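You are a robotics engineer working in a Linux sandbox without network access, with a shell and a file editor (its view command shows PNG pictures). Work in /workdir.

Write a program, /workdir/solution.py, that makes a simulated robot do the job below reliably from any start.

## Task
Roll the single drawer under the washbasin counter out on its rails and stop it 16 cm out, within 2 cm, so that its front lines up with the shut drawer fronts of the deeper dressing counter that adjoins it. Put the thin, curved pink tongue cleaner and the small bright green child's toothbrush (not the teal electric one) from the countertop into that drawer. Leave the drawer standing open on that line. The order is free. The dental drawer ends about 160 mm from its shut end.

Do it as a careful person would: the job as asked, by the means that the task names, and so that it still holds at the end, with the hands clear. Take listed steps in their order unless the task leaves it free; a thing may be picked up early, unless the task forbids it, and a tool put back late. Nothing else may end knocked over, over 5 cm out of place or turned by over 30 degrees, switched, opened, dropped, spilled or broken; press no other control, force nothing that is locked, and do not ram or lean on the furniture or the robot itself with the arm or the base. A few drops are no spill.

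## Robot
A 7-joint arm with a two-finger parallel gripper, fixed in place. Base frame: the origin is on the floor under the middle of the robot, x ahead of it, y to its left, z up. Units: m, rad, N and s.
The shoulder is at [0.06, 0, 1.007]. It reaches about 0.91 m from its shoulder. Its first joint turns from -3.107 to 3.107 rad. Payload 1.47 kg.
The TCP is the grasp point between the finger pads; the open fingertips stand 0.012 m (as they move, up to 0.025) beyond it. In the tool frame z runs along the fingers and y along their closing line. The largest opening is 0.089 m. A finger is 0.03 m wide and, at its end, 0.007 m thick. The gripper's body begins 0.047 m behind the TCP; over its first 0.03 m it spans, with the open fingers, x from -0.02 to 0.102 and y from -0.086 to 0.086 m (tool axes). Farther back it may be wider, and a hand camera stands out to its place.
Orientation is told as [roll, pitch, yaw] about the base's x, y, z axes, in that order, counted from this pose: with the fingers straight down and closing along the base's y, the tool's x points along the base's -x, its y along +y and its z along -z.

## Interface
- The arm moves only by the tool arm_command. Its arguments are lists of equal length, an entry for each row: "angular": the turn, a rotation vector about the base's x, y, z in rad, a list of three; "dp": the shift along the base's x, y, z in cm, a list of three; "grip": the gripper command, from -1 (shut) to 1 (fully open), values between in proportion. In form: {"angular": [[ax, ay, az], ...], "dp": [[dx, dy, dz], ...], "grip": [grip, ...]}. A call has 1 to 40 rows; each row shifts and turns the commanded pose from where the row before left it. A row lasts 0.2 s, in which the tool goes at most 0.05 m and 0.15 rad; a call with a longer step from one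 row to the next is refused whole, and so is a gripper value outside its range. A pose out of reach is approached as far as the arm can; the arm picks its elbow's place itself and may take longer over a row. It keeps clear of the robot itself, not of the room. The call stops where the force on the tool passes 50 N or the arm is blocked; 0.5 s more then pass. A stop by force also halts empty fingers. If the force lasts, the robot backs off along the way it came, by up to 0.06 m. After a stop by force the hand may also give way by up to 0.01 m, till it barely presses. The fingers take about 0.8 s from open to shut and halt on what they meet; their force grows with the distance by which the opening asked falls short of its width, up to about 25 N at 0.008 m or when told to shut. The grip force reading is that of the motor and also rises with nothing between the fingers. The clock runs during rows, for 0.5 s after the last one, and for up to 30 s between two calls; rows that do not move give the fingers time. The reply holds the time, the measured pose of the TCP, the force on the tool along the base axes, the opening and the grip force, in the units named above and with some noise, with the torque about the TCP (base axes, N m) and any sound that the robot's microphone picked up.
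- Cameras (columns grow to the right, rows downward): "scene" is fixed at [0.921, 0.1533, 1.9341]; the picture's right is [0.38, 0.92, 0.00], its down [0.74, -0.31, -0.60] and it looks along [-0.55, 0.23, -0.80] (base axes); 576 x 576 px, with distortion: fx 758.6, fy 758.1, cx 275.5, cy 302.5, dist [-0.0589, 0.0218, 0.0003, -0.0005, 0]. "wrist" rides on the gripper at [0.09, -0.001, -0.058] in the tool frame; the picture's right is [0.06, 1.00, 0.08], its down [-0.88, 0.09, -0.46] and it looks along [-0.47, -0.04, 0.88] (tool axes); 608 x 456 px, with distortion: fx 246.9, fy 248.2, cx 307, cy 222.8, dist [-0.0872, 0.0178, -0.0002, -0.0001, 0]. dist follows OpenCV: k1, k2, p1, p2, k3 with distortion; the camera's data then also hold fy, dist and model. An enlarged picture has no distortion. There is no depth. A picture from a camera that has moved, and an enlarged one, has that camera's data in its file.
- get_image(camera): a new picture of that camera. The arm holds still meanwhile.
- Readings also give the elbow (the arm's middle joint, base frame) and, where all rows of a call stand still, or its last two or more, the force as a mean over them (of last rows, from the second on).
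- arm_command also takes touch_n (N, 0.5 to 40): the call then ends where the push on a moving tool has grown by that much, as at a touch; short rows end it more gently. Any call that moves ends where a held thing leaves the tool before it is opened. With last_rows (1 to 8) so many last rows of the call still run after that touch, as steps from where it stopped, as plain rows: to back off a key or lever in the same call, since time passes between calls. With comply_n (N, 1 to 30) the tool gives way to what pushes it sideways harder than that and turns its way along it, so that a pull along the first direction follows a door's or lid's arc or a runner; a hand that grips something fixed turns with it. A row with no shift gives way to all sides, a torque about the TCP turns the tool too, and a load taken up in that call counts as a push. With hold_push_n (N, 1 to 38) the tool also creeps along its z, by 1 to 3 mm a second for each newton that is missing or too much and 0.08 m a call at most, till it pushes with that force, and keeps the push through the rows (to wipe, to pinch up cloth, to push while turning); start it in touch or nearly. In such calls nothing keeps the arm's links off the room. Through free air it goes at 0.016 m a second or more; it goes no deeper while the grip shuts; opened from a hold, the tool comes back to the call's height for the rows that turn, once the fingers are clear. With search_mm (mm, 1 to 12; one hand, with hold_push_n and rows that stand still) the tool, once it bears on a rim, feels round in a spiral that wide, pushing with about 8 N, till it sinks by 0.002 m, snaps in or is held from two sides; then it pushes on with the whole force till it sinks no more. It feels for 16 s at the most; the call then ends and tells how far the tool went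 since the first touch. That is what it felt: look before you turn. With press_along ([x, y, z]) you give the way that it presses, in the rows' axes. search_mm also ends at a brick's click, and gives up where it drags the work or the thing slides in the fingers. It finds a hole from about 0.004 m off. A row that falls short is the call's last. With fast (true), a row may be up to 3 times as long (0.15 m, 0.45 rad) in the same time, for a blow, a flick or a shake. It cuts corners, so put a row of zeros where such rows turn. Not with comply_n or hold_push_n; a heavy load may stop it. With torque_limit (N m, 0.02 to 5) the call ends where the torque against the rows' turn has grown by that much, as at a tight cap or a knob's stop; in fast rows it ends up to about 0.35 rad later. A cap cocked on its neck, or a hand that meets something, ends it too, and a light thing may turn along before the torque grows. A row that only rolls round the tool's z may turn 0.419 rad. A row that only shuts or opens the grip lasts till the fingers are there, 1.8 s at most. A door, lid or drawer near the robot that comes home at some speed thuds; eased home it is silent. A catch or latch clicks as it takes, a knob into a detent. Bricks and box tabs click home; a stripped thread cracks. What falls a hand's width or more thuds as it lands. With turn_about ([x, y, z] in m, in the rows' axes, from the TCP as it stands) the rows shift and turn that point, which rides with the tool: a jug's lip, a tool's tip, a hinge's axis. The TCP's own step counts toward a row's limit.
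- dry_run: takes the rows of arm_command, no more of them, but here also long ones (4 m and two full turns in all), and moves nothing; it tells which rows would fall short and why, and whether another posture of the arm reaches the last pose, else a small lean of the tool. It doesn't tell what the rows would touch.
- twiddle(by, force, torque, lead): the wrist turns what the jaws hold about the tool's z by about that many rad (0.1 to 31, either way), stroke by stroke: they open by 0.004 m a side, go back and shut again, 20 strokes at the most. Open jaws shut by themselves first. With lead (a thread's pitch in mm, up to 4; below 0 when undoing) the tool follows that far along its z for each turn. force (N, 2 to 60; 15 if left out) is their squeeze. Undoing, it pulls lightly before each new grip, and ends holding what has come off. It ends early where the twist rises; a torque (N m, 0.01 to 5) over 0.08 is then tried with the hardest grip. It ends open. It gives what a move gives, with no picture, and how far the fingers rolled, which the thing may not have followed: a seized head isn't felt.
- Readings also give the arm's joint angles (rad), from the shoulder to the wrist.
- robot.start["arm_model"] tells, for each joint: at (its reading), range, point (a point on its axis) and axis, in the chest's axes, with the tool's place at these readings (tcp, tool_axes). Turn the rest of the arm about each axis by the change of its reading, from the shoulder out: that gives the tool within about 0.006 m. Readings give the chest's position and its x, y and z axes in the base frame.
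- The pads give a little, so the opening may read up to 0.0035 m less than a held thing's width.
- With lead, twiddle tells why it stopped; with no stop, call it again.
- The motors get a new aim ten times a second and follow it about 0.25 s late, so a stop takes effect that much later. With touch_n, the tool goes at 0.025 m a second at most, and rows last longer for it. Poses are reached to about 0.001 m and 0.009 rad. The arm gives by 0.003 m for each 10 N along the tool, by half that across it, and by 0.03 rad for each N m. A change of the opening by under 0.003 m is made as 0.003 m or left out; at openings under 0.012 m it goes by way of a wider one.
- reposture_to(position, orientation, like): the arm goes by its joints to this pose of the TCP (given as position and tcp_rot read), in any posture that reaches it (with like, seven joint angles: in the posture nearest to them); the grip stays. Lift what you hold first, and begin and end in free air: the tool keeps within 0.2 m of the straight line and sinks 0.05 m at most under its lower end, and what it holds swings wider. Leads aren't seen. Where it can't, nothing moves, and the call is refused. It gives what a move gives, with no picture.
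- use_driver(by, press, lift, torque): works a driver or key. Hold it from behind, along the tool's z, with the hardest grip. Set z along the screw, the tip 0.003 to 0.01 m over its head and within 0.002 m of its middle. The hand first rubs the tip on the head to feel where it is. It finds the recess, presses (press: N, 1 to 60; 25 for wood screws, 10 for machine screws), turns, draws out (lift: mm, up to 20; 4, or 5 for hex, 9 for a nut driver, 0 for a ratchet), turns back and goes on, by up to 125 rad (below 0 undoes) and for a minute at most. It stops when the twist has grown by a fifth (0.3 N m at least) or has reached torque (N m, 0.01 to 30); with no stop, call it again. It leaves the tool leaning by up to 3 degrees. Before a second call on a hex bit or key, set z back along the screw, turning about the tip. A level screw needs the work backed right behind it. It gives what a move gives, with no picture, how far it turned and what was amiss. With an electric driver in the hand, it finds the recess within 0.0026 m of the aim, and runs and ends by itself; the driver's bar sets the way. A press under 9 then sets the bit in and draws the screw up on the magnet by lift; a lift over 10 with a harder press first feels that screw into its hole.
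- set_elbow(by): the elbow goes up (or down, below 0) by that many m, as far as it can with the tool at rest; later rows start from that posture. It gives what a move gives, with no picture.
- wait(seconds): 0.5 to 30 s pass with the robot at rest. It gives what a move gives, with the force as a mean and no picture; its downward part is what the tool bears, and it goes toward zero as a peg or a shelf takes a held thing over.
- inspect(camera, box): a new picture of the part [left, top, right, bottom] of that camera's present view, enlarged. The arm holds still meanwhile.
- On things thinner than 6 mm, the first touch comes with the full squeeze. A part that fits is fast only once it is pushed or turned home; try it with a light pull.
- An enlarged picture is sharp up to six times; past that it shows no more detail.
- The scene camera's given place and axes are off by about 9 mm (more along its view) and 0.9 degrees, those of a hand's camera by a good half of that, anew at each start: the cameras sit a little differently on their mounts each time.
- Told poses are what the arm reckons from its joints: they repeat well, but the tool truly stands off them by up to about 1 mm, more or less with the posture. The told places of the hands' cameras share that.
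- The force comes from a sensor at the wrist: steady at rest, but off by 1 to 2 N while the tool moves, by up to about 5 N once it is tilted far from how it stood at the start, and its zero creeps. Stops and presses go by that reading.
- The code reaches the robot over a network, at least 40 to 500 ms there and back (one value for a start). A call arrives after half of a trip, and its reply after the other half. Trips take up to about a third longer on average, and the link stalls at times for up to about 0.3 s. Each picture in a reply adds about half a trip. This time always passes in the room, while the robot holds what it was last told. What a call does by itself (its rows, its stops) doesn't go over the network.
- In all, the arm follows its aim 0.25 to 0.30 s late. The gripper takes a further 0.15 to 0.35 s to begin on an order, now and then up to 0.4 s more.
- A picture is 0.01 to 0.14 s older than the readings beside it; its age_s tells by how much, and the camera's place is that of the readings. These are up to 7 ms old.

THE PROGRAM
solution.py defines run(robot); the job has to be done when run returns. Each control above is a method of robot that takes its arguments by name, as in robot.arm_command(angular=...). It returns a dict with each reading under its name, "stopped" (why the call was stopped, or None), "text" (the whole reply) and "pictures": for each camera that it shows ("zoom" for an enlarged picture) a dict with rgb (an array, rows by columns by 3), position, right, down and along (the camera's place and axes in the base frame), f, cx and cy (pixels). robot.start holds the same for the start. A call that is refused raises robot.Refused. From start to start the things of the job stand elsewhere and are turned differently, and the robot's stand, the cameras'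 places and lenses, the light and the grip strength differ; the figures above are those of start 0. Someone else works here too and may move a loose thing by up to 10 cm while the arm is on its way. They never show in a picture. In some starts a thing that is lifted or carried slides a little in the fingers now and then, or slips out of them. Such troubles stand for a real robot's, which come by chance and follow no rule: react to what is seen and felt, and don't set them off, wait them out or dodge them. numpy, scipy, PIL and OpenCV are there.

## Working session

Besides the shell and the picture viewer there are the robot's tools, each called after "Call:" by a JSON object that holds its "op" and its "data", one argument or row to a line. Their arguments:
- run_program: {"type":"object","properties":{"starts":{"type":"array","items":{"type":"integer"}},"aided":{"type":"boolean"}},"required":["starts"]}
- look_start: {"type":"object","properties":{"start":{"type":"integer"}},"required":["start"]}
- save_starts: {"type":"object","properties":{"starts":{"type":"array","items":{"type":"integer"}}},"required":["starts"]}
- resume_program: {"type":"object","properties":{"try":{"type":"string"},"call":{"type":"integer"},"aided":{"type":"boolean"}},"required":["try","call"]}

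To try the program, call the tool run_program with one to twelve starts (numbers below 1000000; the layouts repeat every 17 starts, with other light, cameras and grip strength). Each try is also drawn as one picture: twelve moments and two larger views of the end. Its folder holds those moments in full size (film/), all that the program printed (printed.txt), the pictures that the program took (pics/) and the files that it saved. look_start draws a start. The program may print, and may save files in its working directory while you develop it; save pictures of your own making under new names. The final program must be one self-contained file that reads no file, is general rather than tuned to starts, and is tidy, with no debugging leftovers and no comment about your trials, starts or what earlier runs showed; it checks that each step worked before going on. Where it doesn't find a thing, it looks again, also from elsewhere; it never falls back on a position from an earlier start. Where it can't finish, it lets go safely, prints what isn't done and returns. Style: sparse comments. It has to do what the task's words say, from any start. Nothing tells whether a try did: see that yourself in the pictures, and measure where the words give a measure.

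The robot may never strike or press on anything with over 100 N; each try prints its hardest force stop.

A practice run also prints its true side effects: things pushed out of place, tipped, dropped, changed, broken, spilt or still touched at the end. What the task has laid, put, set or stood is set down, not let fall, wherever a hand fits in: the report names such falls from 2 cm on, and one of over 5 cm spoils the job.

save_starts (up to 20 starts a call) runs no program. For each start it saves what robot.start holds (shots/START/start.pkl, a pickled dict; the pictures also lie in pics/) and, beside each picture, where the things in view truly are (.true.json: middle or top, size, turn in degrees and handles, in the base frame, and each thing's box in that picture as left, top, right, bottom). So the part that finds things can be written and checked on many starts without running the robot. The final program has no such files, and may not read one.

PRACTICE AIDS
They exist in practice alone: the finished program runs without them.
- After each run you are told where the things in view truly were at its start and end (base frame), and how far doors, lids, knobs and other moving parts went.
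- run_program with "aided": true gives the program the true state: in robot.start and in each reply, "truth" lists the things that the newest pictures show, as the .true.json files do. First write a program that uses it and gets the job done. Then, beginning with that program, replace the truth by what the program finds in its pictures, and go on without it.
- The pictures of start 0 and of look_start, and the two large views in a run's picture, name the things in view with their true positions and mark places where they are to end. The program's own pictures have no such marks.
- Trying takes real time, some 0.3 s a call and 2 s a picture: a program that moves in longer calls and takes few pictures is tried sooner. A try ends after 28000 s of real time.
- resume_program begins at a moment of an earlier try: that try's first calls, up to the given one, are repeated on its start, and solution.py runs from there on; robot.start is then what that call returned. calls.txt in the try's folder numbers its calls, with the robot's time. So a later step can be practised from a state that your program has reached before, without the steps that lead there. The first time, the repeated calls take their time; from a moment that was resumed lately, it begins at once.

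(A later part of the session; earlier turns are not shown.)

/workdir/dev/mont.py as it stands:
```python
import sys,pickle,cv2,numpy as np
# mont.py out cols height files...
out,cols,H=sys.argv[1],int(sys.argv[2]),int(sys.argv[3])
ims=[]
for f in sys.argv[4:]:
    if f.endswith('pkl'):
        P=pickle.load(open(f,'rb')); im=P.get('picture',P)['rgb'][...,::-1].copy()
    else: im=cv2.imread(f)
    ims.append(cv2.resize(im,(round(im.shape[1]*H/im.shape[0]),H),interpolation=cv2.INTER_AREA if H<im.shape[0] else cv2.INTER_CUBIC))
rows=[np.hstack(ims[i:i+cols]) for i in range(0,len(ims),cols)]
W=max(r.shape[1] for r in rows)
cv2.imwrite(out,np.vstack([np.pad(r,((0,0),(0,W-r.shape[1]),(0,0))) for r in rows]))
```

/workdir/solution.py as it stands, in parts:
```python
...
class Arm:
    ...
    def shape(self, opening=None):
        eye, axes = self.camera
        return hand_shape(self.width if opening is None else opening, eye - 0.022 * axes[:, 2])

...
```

Call:
{"op": "run_program", "data": {
  "starts": [5109,5110,5111,5112,5113,5114,5115,5116]
}}

```text
start 5109: the program ran to its end; ended at 212 s after 111 calls; force stops 0; side effects: none; picture: runs/028_start5109/film.png
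truly, at the start (base frame, m): dental drawer middle [0.364, 0.691, 0.67], slid to 0.0 (shut 0.0, open 0.374); tongue cleaner middle [0.181, 0.672, 0.815], turned -148.0 degrees; child toothbrush middle [0.403, 0.521, 0.892], turned 27.0 degrees
truly, at the end (base frame, m): dental drawer middle [0.362, 0.53, 0.67], slid to 0.1613 (shut 0.0, open 0.374); tongue cleaner middle [0.45, 0.495, 0.646], turned 134.0 degrees; dental drawer inside top [0.363, 0.591, 0.64], turned -1.0 degrees; child toothbrush middle [0.283, 0.467, 0.661], turned 177.0 degrees; sponge middle [0.478, 0.609, 0.825]; toothbrush middle [0.304, 0.48, 0.649], turned -3.0 degrees; toothbrush middle [0.34, 0.482, 0.649], turned 2.0 degrees; toothpaste tube middle [0.385, 0.481, 0.654], turned 1.0 degrees; toothbrush middle [0.273, 0.483, 0.649], turned -2.0 degrees; toothbrush middle [0.239, 0.483, 0.649], turned -3.0 degrees; whitening paste tube middle [0.444, 0.48, 0.655], turned -1.0 degrees; toothbrush middle [0.206, 0.483, 0.649], turned -2.0 degrees; denture cream tube middle [0.505, 0.458, 0.654], turned 0.0 degrees; rinsing cup middle [0.31, 0.79, 0.854], turned 48.0 degrees; teal toothbrush button middle [0.22, 0.798, 0.925], slid to -0.0 (shut 0.0, open 0.002); toothbrush head middle [0.22, 0.811, 0.994], turned -1.0 degrees
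truly, parts that move: dental drawer slides from 0 (shut) to 374 (open) mm: 0 at the start, 0 to 176.2 on the way, 161.3 at the end; teal toothbrush button slides from 0 (shut) to 2 (open) mm: -0 at the start, -0 to -0 on the way, -0 at the end; green hand soap pump slides from 0 (shut) to 13 (open) mm: -0 at the start, -0 to -0 on the way, -0 at the end; outlet test button slides from 0 (shut) to 2 (open) mm: -0 at the start, -0 to -0 on the way, -0 at the end; outlet reset button slides from 0 (shut) to 2 (open) mm: -0 at the start, -0 to -0 on the way, -0 at the end; narrow cupboard door turns from 0 (shut) to 105 (open) degrees: 0 at the start, 0 to 0 on the way, 0 at the end; facial steamer switch turns from -11 (shut) to 11 (open) degrees: -11 at the start, -11 to -11 on the way, -11 at the end; right basin cupboard door turns from 0 (shut) to 105 (open) degrees: 0 at the start, 0 to 0 on the way, 0 at the end
Done: both things lie in the drawer, which stands 16.2 cm out.

start 5110: the program ran to its end; ended at 191 s after 111 calls; force stops 0; side effects: none; picture: runs/028_start5110/film.png
truly, at the start (base frame, m): dental drawer middle [0.391, 0.688, 0.668], slid to 0.0 (shut 0.0, open 0.374); tongue cleaner middle [0.207, 0.668, 0.813], turned -148.0 degrees; child toothbrush middle [0.506, 0.526, 0.89], turned 180.0 degrees
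truly, at the end (base frame, m): dental drawer middle [0.389, 0.529, 0.668], slid to 0.1591 (shut 0.0, open 0.374); tongue cleaner middle [0.482, 0.481, 0.645], turned 136.0 degrees; child toothbrush middle [0.311, 0.464, 0.659], turned -2.0 degrees; sponge middle [0.505, 0.605, 0.823]; toothbrush middle [0.333, 0.481, 0.647], turned -3.0 degrees; toothbrush middle [0.367, 0.48, 0.647], turned 2.0 degrees; toothpaste tube middle [0.412, 0.48, 0.653], turned 1.0 degrees; toothbrush middle [0.3, 0.481, 0.647], turned -2.0 degrees; toothbrush middle [0.266, 0.481, 0.647], turned -3.0 degrees; toothbrush middle [0.232, 0.481, 0.647], turned -2.0 degrees; whitening paste tube middle [0.471, 0.478, 0.652], turned -1.0 degrees; denture cream tube middle [0.532, 0.457, 0.652], turned 0.0 degrees; teal toothbrush button middle [0.247, 0.794, 0.923], slid to -0.0 (shut 0.0, open 0.002); toothbrush head middle [0.247, 0.808, 0.991], turned -1.0 degrees; rinsing cup middle [0.353, 0.809, 0.856], turned 9.0 degrees; electric toothbrush middle [0.247, 0.808, 0.88], turned -1.0 degrees
truly, parts that move: dental drawer slides from 0 (shut) to 374 (open) mm: 0 at the start, 0 to 175.1 on the way, 159.1 at the end; teal toothbrush button slides from 0 (shut) to 2 (open) mm: -0 at the start, -0 to -0 on the way, -0 at the end; green hand soap pump slides from 0 (shut) to 13 (open) mm: -0 at the start, -0 to -0 on the way, -0 at the end; outlet test button slides from 0 (shut) to 2 (open) mm: -0 at the start, -0 to -0 on the way, -0 at the end; outlet reset button slides from 0 (shut) to 2 (open) mm: -0 at the start, -0 to -0 on the way, -0 at the end; narrow cupboard door turns from 0 (shut) to 105 (open) degrees: 0 at the start, 0 to 0 on the way, 0 at the end; facial steamer switch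 turns from -11 (shut) to 11 (open) degrees: -11 at the start, -11 to -11 on the way, -11 at the end; right basin cupboard door turns from 0 (shut) to 105 (open) degrees: 0 at the start, 0 to 0 on the way, 0 at the end
Done: both things lie in the drawer, which stands 16.0 cm out.

start 5111: the program ran to its end; ended at 200 s after 104 calls; force stops 0; side effects: none; picture: runs/028_start5111/film.png
truly, at the start (base frame, m): dental drawer middle [0.703, 0.284, 0.652], slid to 0.0 (shut 0.0, open 0.374); tongue cleaner middle [0.572, 0.413, 0.797], turned 161.0 degrees; child toothbrush middle [0.799, 0.151, 0.874], turned -114.0 degrees; sponge middle [0.711, 0.143, 0.807]
truly, at the end (base frame, m): dental drawer middle [0.576, 0.183, 0.652], slid to 0.1614 (shut 0.0, open 0.374); tongue cleaner middle [0.559, 0.054, 0.652], turned -136.0 degrees; child toothbrush middle [0.474, 0.198, 0.64], turned -142.0 degrees; sponge middle [0.711, 0.143, 0.807]; rinsing cup middle [0.689, 0.387, 0.839], turned -2.0 degrees; toothbrush middle [0.525, 0.17, 0.631], turned -49.0 degrees; toothbrush middle [0.502, 0.198, 0.631], turned -54.0 degrees; toothpaste tube middle [0.553, 0.135, 0.636], turned -50.0 degrees; toothbrush middle [0.484, 0.222, 0.631], turned -53.0 degrees; toothbrush middle [0.462, 0.248, 0.631], turned -54.0 degrees; whitening paste tube middle [0.593, 0.09, 0.637], turned -51.0 degrees; toothbrush middle [0.441, 0.275, 0.631], turned -53.0 degrees; toothbrush head middle [0.705, 0.471, 0.975], turned -51.0 degrees; electric toothbrush middle [0.705, 0.471, 0.864], turned -51.0 degrees; denture cream tube middle [0.612, 0.027, 0.636], turned -51.0 degrees; mouthwash cap middle [0.919, 0.283, 0.969], turned -51.0 degrees
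truly, parts that move: dental drawer slides from 0 (shut) to 374 (open) mm: 0 at the start, 0 to 176.7 on the way, 161.4 at the end; teal toothbrush button slides from 0 (shut) to 2 (open) mm: -0 at the start, -0 to -0 on the way, -0 at the end; green hand soap pump slides from 0 (shut) to 13 (open) mm: -0 at the start, -0 to -0 on the way, -0 at the end; outlet test button slides from 0 (shut) to 2 (open) mm: -0 at the start, -0 to -0 on the way, -0 at the end; outlet reset button slides from 0 (shut) to 2 (open) mm: -0 at the start, -0 to -0 on the way, -0 at the end; narrow cupboard door turns from 0 (shut) to 105 (open) degrees: 0 at the start, 0 to 0 on the way, 0 at the end; facial steamer switch turns from -11 (shut) to 11 (open) degrees: -11 at the start, -11 to -11 on the way, -11 at the end; right basin cupboard door turns from 0 (shut) to 105 (open) degrees: 0 at the start, 0 to 0 on the way, 0 at the end
Done: both things lie in the drawer, which stands 16.2 cm out.

start 5112: the program ran to its end; ended at 221 s after 108 calls; force stops 0; side effects: none; picture: runs/028_start5112/film.png
truly, at the start (base frame, m): dental drawer middle [0.485, 0.578, 0.656], slid to 0.0 (shut 0.0, open 0.374); tongue cleaner middle [0.301, 0.575, 0.802], turned -153.0 degrees; child toothbrush middle [0.397, 0.724, 0.878], turned -169.0 degrees
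truly, at the end (base frame, m): dental drawer middle [0.469, 0.419, 0.656], slid to 0.1595 (shut 0.0, open 0.374); tongue cleaner middle [0.558, 0.384, 0.631], turned 123.0 degrees; child toothbrush middle [0.39, 0.352, 0.65], turned 84.0 degrees; sponge middle [0.591, 0.485, 0.812]; rinsing cup middle [0.448, 0.604, 0.846], turned -42.0 degrees; toothpaste tube middle [0.487, 0.369, 0.642], turned -4.0 degrees; toothbrush middle [0.442, 0.373, 0.635], turned -4.0 degrees; toothbrush middle [0.408, 0.377, 0.635], turned -8.0 degrees; toothbrush middle [0.376, 0.38, 0.635], turned -7.0 degrees; toothbrush middle [0.342, 0.383, 0.635], turned -8.0 degrees; whitening paste tube middle [0.546, 0.36, 0.641], turned -6.0 degrees; toothbrush middle [0.309, 0.387, 0.635], turned -7.0 degrees; denture cream tube middle [0.605, 0.335, 0.641], turned -5.0 degrees; toothbrush head middle [0.307, 0.741, 0.98], turned 11.0 degrees; electric toothbrush middle [0.306, 0.741, 0.868], turned 11.0 degrees; measuring jug middle [0.803, 0.5, 0.855], turned -176.0 degrees
truly, parts that move: dental drawer slides from 0 (shut) to 374 (open) mm: 0 at the start, 0 to 176 on the way, 159.5 at the end; green hand soap pump slides from 0 (shut) to 13 (open) mm: -0 at the start, -0 to -0 on the way, -0 at the end; teal toothbrush button slides from 0 (shut) to 2 (open) mm: -0 at the start, -0 to -0 on the way, -0 at the end; narrow cupboard door turns from 0 (shut) to 105 (open) degrees: 0 at the start, 0 to 0 on the way, 0 at the end; outlet reset button slides from 0 (shut) to 2 (open) mm: -0 at the start, -0 to -0 on the way, -0 at the end; outlet test button slides from 0 (shut) to 2 (open) mm: -0 at the start, -0 to -0 on the way, -0 at the end; fourth floss lid turns from 0 (shut) to 120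 (open) degrees: -0 at the start, -0 to -0 on the way, -0 at the end; third floss lid turns from 0 (shut) to 120 (open) degrees: -0 at the start, -0 to -0 on the way, -0 at the end
Done: both things lie in the drawer, which stands 16.0 cm out.

start 5113: the program ran to its end; ended at 250 s after 123 calls; force stops 0; side effects: none; picture: runs/028_start5113/film.png
truly, at the start (base frame, m): dental drawer middle [0.555, 0.514, 0.662], slid to 0.0 (shut 0.0, open 0.374); tongue cleaner middle [0.403, 0.619, 0.807], turned 172.0 degrees; child toothbrush middle [0.655, 0.342, 0.884], turned 37.0 degrees; sponge middle [0.588, 0.377, 0.817]; rinsing cup middle [0.528, 0.563, 0.845], turned -100.0 degrees; measuring jug middle [0.77, 0.267, 0.861], turned 149.0 degrees; toothbrush head middle [0.523, 0.699, 0.986], turned -41.0 degrees; mouthwash cap middle [0.767, 0.553, 0.979], turned -41.0 degrees; teal toothbrush button middle [0.514, 0.689, 0.917], slid to -0.0 (shut 0.0, open 0.002)
truly, at the end (base frame, m): dental drawer middle [0.45, 0.394, 0.662], slid to 0.16 (shut 0.0, open 0.374); tongue cleaner middle [0.484, 0.292, 0.64], turned 106.0 degrees; child toothbrush middle [0.344, 0.391, 0.651], turned 48.0 degrees; sponge middle [0.588, 0.377, 0.817]; toothpaste tube middle [0.435, 0.342, 0.646], turned -39.0 degrees; rinsing cup middle [0.528, 0.563, 0.845], turned -100.0 degrees; whitening paste tube middle [0.479, 0.301, 0.646], turned -41.0 degrees; toothbrush middle [0.401, 0.372, 0.641], turned -39.0 degrees; denture cream tube middle [0.512, 0.247, 0.646], turned -40.0 degrees; toothbrush middle [0.374, 0.394, 0.641], turned -44.0 degrees; toothbrush middle [0.351, 0.415, 0.641], turned -43.0 degrees; toothbrush middle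 [0.325, 0.438, 0.641], turned -43.0 degrees; toothbrush middle [0.3, 0.46, 0.641], turned -43.0 degrees; measuring jug middle [0.77, 0.267, 0.861], turned 149.0 degrees; toothbrush head middle [0.523, 0.699, 0.986], turned -41.0 degrees; electric toothbrush middle [0.523, 0.699, 0.874], turned -41.0 degrees
truly, parts that move: dental drawer slides from 0 (shut) to 374 (open) mm: 0 at the start, 0 to 174.1 on the way, 160 at the end; teal toothbrush button slides from 0 (shut) to 2 (open) mm: -0 at the start, -0 to -0 on the way, -0 at the end; green hand soap pump slides from 0 (shut) to 13 (open) mm: -0 at the start, -0 to -0 on the way, -0 at the end; outlet test button slides from 0 (shut) to 2 (open) mm: -0 at the start, -0 to -0 on the way, -0 at the end; outlet reset button slides from 0 (shut) to 2 (open) mm: -0 at the start, -0 to -0 on the way, -0 at the end; facial steamer switch turns from -11 (shut) to 11 (open) degrees: -11 at the start, -11 to -11 on the way, -11 at the end; narrow cupboard door turns from 0 (shut) to 105 (open) degrees: 0 at the start, 0 to 0 on the way, 0 at the end; cotton drawer slides from 0 (shut) to 425 (open) mm: 0 at the start, 0 to 0 on the way, 0 at the end
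Done: both things lie in the drawer, which stands 16.0 cm out.

start 5114: the program ran to its end; ended at 284 s after 128 calls; force stops 0; side effects: none; picture: runs/028_start5114/film.png
truly, at the start (base frame, m): dental drawer middle [0.42, 0.597, 0.66], slid to 0.0 (shut 0.0, open 0.374); tongue cleaner middle [0.237, 0.582, 0.805], turned -149.0 degrees; child toothbrush middle [0.468, 0.617, 0.882], turned 16.0 degrees; toothbrush head middle [0.279, 0.72, 0.983], turned -2.0 degrees; teal toothbrush button middle [0.279, 0.707, 0.915], slid to -0.0 (shut 0.0, open 0.002)
truly, at the end (base frame, m): dental drawer middle [0.415, 0.437, 0.66], slid to 0.1605 (shut 0.0, open 0.374); tongue cleaner middle [0.505, 0.399, 0.635], turned 132.0 degrees; child toothbrush middle [0.335, 0.369, 0.648], turned -91.0 degrees; sponge middle [0.533, 0.512, 0.815]; rinsing cup middle [0.356, 0.608, 0.848], turned 40.0 degrees; toothbrush middle [0.356, 0.39, 0.639], turned -4.0 degrees; toothbrush middle [0.392, 0.389, 0.639], turned 0.0 degrees; toothpaste tube middle [0.437, 0.388, 0.645], turned 0.0 degrees; toothbrush middle [0.325, 0.391, 0.639], turned -4.0 degrees; toothbrush middle [0.291, 0.392, 0.639], turned -4.0 degrees; whitening paste tube middle [0.496, 0.384, 0.644], turned -2.0 degrees; teal toothbrush button middle [0.279, 0.707, 0.915], slid to -0.0 (shut 0.0, open 0.002); toothbrush middle [0.258, 0.394, 0.639], turned -3.0 degrees; toothbrush head middle [0.279, 0.72, 0.983], turned -2.0 degrees; electric toothbrush middle [0.279, 0.72, 0.872], turned -2.0 degrees; denture cream tube middle [0.557, 0.363, 0.644], turned -1.0 degrees
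truly, parts that move: dental drawer slides from 0 (shut) to 374 (open) mm: 0 at the start, 0 to 174.8 on the way, 160.5 at the end; teal toothbrush button slides from 0 (shut) to 2 (open) mm: -0 at the start, -0 to -0 on the way, -0 at the end; green hand soap pump slides from 0 (shut) to 13 (open) mm: -0 at the start, -0 to -0 on the way, -0 at the end; outlet test button slides from 0 (shut) to 2 (open) mm: -0 at the start, -0 to -0 on the way, -0 at the end; outlet reset button slides from 0 (shut) to 2 (open) mm: -0 at the start, -0 to -0 on the way, -0 at the end; narrow cupboard door turns from 0 (shut) to 105 (open) degrees: 0 at the start, 0 to 0 on the way, 0 at the end; facial steamer switch turns from -11 (shut) to 11 (open) degrees: -11 at the start, -11 to -11 on the way, -11 at the end; right basin cupboard door turns from 0 (shut) to 105 (open) degrees: 0 at the start, 0 to 0 on the way, 0 at the end
Setback: the move ended early (stopped in row 4: the held thing left the tool; the commanded pose is now the measured one).
Done: both things lie in the drawer, which stands 16.1 cm out.

start 5115: the program ran to its end; ended at 200 s after 97 calls; force stops 0; side effects: none; picture: runs/028_start5115/film.png
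truly, at the start (base frame, m): dental drawer middle [0.459, 0.647, 0.654], slid to 0.0 (shut 0.0, open 0.374); tongue cleaner middle [0.275, 0.645, 0.799], turned -153.0 degrees; child toothbrush middle [0.457, 0.618, 0.876], turned -172.0 degrees; sponge middle [0.565, 0.554, 0.809]; rinsing cup middle [0.392, 0.715, 0.844], turned 47.0 degrees
truly, at the end (base frame, m): dental drawer middle [0.443, 0.486, 0.654], slid to 0.1618 (shut 0.0, open 0.374); tongue cleaner middle [0.522, 0.397, 0.652], turned -89.0 degrees; child toothbrush middle [0.359, 0.426, 0.645], turned -9.0 degrees; sponge middle [0.565, 0.554, 0.809]; toothpaste tube middle [0.46, 0.435, 0.639], turned -4.0 degrees; toothbrush middle [0.382, 0.443, 0.633], turned -8.0 degrees; toothbrush middle [0.416, 0.44, 0.633], turned -4.0 degrees; toothbrush middle [0.35, 0.447, 0.633], turned -8.0 degrees; toothbrush middle [0.316, 0.45, 0.633], turned -8.0 degrees; rinsing cup middle [0.392, 0.715, 0.844], turned 47.0 degrees; whitening paste tube middle [0.518, 0.428, 0.638], turned -7.0 degrees; toothbrush middle [0.282, 0.454, 0.633], turned -8.0 degrees; denture cream tube middle [0.578, 0.401, 0.638], turned -5.0 degrees; teal toothbrush button middle [0.326, 0.766, 0.909], slid to -0.0 (shut 0.0, open 0.002); toothbrush head middle [0.328, 0.78, 0.978], turned -6.0 degrees; electric toothbrush middle [0.328, 0.78, 0.866], turned -6.0 degrees
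truly, parts that move: dental drawer slides from 0 (shut) to 374 (open) mm: 0 at the start, 0 to 176.1 on the way, 161.8 at the end; teal toothbrush button slides from 0 (shut) to 2 (open) mm: -0 at the start, -0 to -0 on the way, -0 at the end; green hand soap pump slides from 0 (shut) to 13 (open) mm: -0 at the start, -0 to -0 on the way, -0 at the end; outlet test button slides from 0 (shut) to 2 (open) mm: -0 at the start, -0 to -0 on the way, -0 at the end; outlet reset button slides from 0 (shut) to 2 (open) mm: -0 at the start, -0 to -0 on the way, -0 at the end; narrow cupboard door turns from 0 (shut) to 105 (open) degrees: 0 at the start, 0 to 0 on the way, 0 at the end; facial steamer switch turns from -11 (shut) to 11 (open) degrees: -11 at the start, -11 to -11 on the way, -11 at the end; right basin cupboard door turns from 0 (shut) to 105 (open) degrees: 0 at the start, 0 to 0 on the way, 0 at the end
Done: both things lie in the drawer, which stands 16.1 cm out.

start 5116: the program ran to its end; ended at 296 s after 170 calls; force stops 0; side effects: none; picture: runs/028_start5116/film.png
truly, at the start (base frame, m): dental drawer middle [0.359, 0.623, 0.651], slid to 0.0 (shut 0.0, open 0.374); tongue cleaner middle [0.225, 0.749, 0.797], turned 163.0 degrees; child toothbrush middle [0.493, 0.625, 0.874], turned -140.0 degrees
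truly, at the end (base frame, m): dental drawer middle [0.237, 0.519, 0.651], slid to 0.1603 (shut 0.0, open 0.374); tongue cleaner middle [0.261, 0.42, 0.63], turned 92.0 degrees; child toothbrush middle [0.13, 0.529, 0.642], turned -53.0 degrees; sponge middle [0.371, 0.482, 0.807]; toothpaste tube middle [0.215, 0.47, 0.637], turned -48.0 degrees; toothbrush middle [0.164, 0.531, 0.63], turned -52.0 degrees; toothbrush middle [0.186, 0.505, 0.63], turned -48.0 degrees; toothbrush middle [0.143, 0.555, 0.63], turned -51.0 degrees; toothbrush middle [0.121, 0.581, 0.63], turned -52.0 degrees; whitening paste tube middle [0.256, 0.427, 0.636], turned -49.0 degrees; toothbrush middle [0.1, 0.608, 0.63], turned -51.0 degrees; rinsing cup middle [0.399, 0.655, 0.841], turned -54.0 degrees; denture cream tube middle [0.277, 0.365, 0.636], turned -49.0 degrees; teal toothbrush button middle [0.345, 0.801, 0.907], slid to -0.0 (shut 0.0, open 0.002); toothbrush head middle [0.356, 0.81, 0.975], turned -50.0 degrees; electric toothbrush middle [0.356, 0.81, 0.864], turned -50.0 degrees
truly, parts that move: dental drawer slides from 0 (shut) to 374 (open) mm: 0 at the start, 0 to 172.3 on the way, 160.3 at the end; teal toothbrush button slides from 0 (shut) to 2 (open) mm: -0 at the start, -0 to -0 on the way, -0 at the end; green hand soap pump slides from 0 (shut) to 13 (open) mm: -0 at the start, -0 to -0 on the way, -0 at the end; narrow cupboard door turns from 0 (shut) to 105 (open) degrees: 0 at the start, 0 to 0 on the way, 0 at the end; facial steamer switch turns from -11 (shut) to 11 (open) degrees: -11 at the start, -11 to -11 on the way, -11 at the end; fourth floss lid turns from 0 (shut) to 120 (open) degrees: -0 at the start, -0 to -0 on the way, -0 at the end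; fifth floss lid turns from 0 (shut) to 120 (open) degrees: -0 at the start, -0 to -0 on the way, -0 at the end; third floss lid turns from 0 (shut) to 120 (open) degrees: -0 at the start, -0 to -0 on the way, -0 at the end
Done: both things lie in the drawer, which stands 16.1 cm out.
```

```bash
cd /workdir && cmp solution.py runs/028_start5116/solution.py && echo same; python dev/mont.py my/a.png 5 230 $(for r in runs/027_* runs/028_*; do ls $r/pics/*wrist.png | tail -1; done); for r in 027_start5102 028_start5114; do ls runs/$r/pics | grep wrist.png | tr '\n' ' '; echo; done; python dev/mont.py my/b.png 3 300 $(for r in 027_start5102 028_start5114; do ls runs/$r/pics/*wrist.png | sed -n '15p;17p;19p'; done); python -c "
import cv2;i=cv2.imread('runs/028_start5111/film.png');print(i.shape);h=i.shape[0];cv2.imwrite('my/c.png',cv2.resize(i,None,fx=0.6,fy=0.6,interpolation=cv2.INTER_AREA))"
```

```text
same
000_wrist.png 005_wrist.png 008_wrist.png 012_wrist.png 015_wrist.png 020_wrist.png 039_wrist.png 042_wrist.png 046_wrist.png 049_wrist.png 054_wrist.png 067_wrist.png 073_wrist.png 077_wrist.png 080_wrist.png 085_wrist.png 091_wrist.png 105_wrist.png 108_wrist.png 112_wrist.png 117_wrist.png 132_wrist.png 138_wrist.png 152_wrist.png 
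000_wrist.png 006_wrist.png 013_wrist.png 018_wrist.png 022_wrist.png 026_wrist.png 044_wrist.png 047_wrist.png 051_wrist.png 055_wrist.png 060_wrist.png 076_wrist.png 082_wrist.png 088_wrist.png 091_wrist.png 095_wrist.png 100_wrist.png 113_wrist.png 116_wrist.png 119_wrist.png 124_wrist.png 137_wrist.png 143_wrist.png 158_wrist.png 
(1000, 1280, 3)
```

View /workdir/my/a.png

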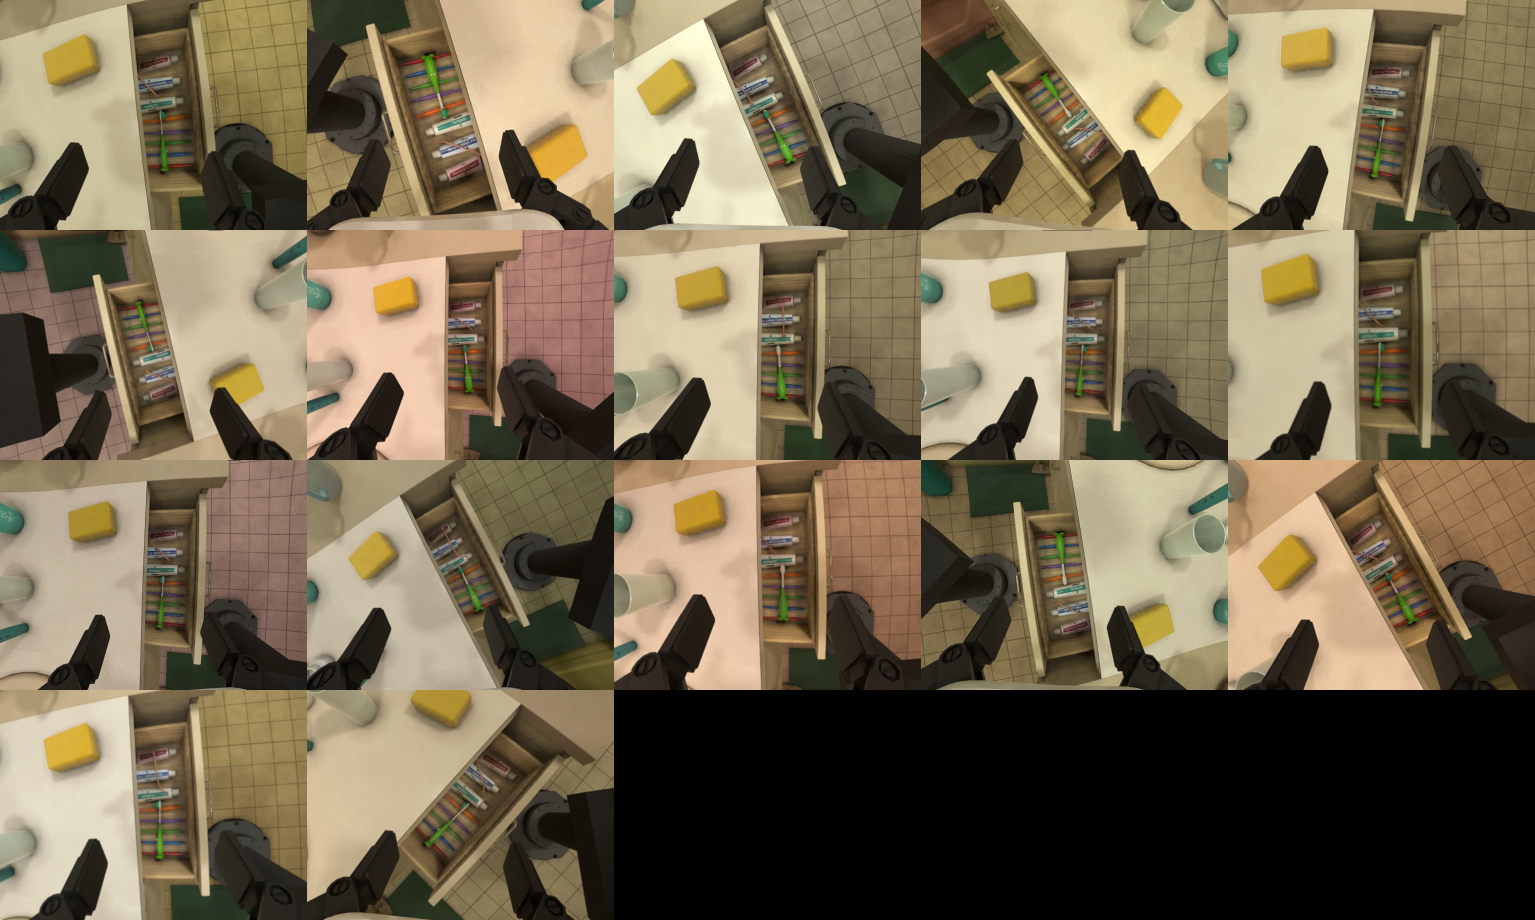

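View /workdir/my/b.png

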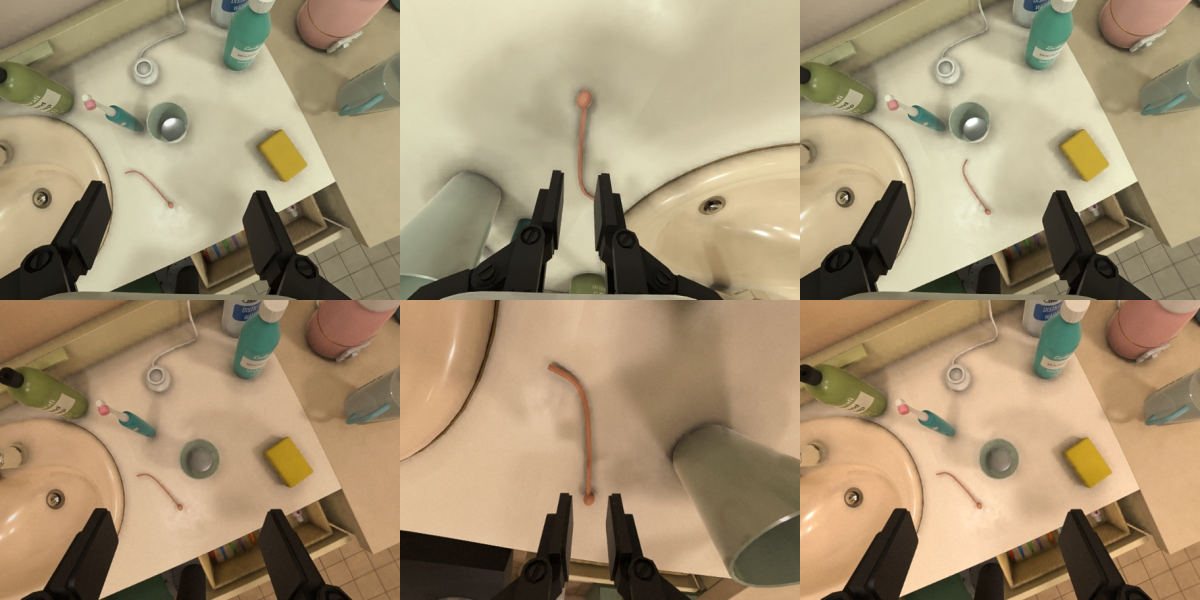

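```bash
cd /workdir && grep -nE "trace|snap|truth|pickle|open\(|sleep|\.wait|imwrite|TEST|start[0-9]" solution.py; grep -n "^import\|^from\|print(" solution.py; tail -32 solution.py; cmp solution.py my/final2.py && echo "final = tested"
```

```text
6:from collections import namedtuple
7:from contextlib import suppress
8:from itertools import islice, product, takewhile
10:import cv2
11:import numpy as np
12:from scipy import ndimage
13:from scipy.optimize import least_squares
14:from scipy.spatial.transform import Rotation
1296:                print(f"Trying again: {setback}.")
1337:            print(f"Setback: {setback}.")
1367:        print(f"Not done: {'; '.join(lacks)}.")
1369:        print(f"Done: both things lie in the drawer, which stands {job.out * 100:.1f} cm out.")
        with suppress(arm.robot.Refused):
            if arm.opening == 0:
                arm.grip(max(arm.width + 0.012, 0.016))
            self.withdraw()
        return None

    def work(self):
        self.locate_room()
        self.measure_drawer()
        if not self.out_measured:
            raise Setback("the drawer was not recognised")
        for kind in KINDS * 2:
            if kind not in self.stowed:
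                self.roll_drawer(LOADING_OUT)
                if self.out > FINAL_OUT:
                    self.attempt(self.stow, kind)
        self.roll_drawer(FINAL_OUT)

    def undone(self):
        lacks = [f"the {kind.name} is not seen in the drawer" for kind in KINDS if kind not in self.stowed]
        if not self.out_measured or abs(self.out - FINAL_OUT) > 0.015:
            lacks.append("the drawer is not seen to stand 16 cm out")
        return lacks


def run(robot):
    job = Job(robot)
    job.attempt(job.work)
    if lacks := job.undone():
        print(f"Not done: {'; '.join(lacks)}.")
    else:
        print(f"Done: both things lie in the drawer, which stands {job.out * 100:.1f} cm out.")
final = tested
```

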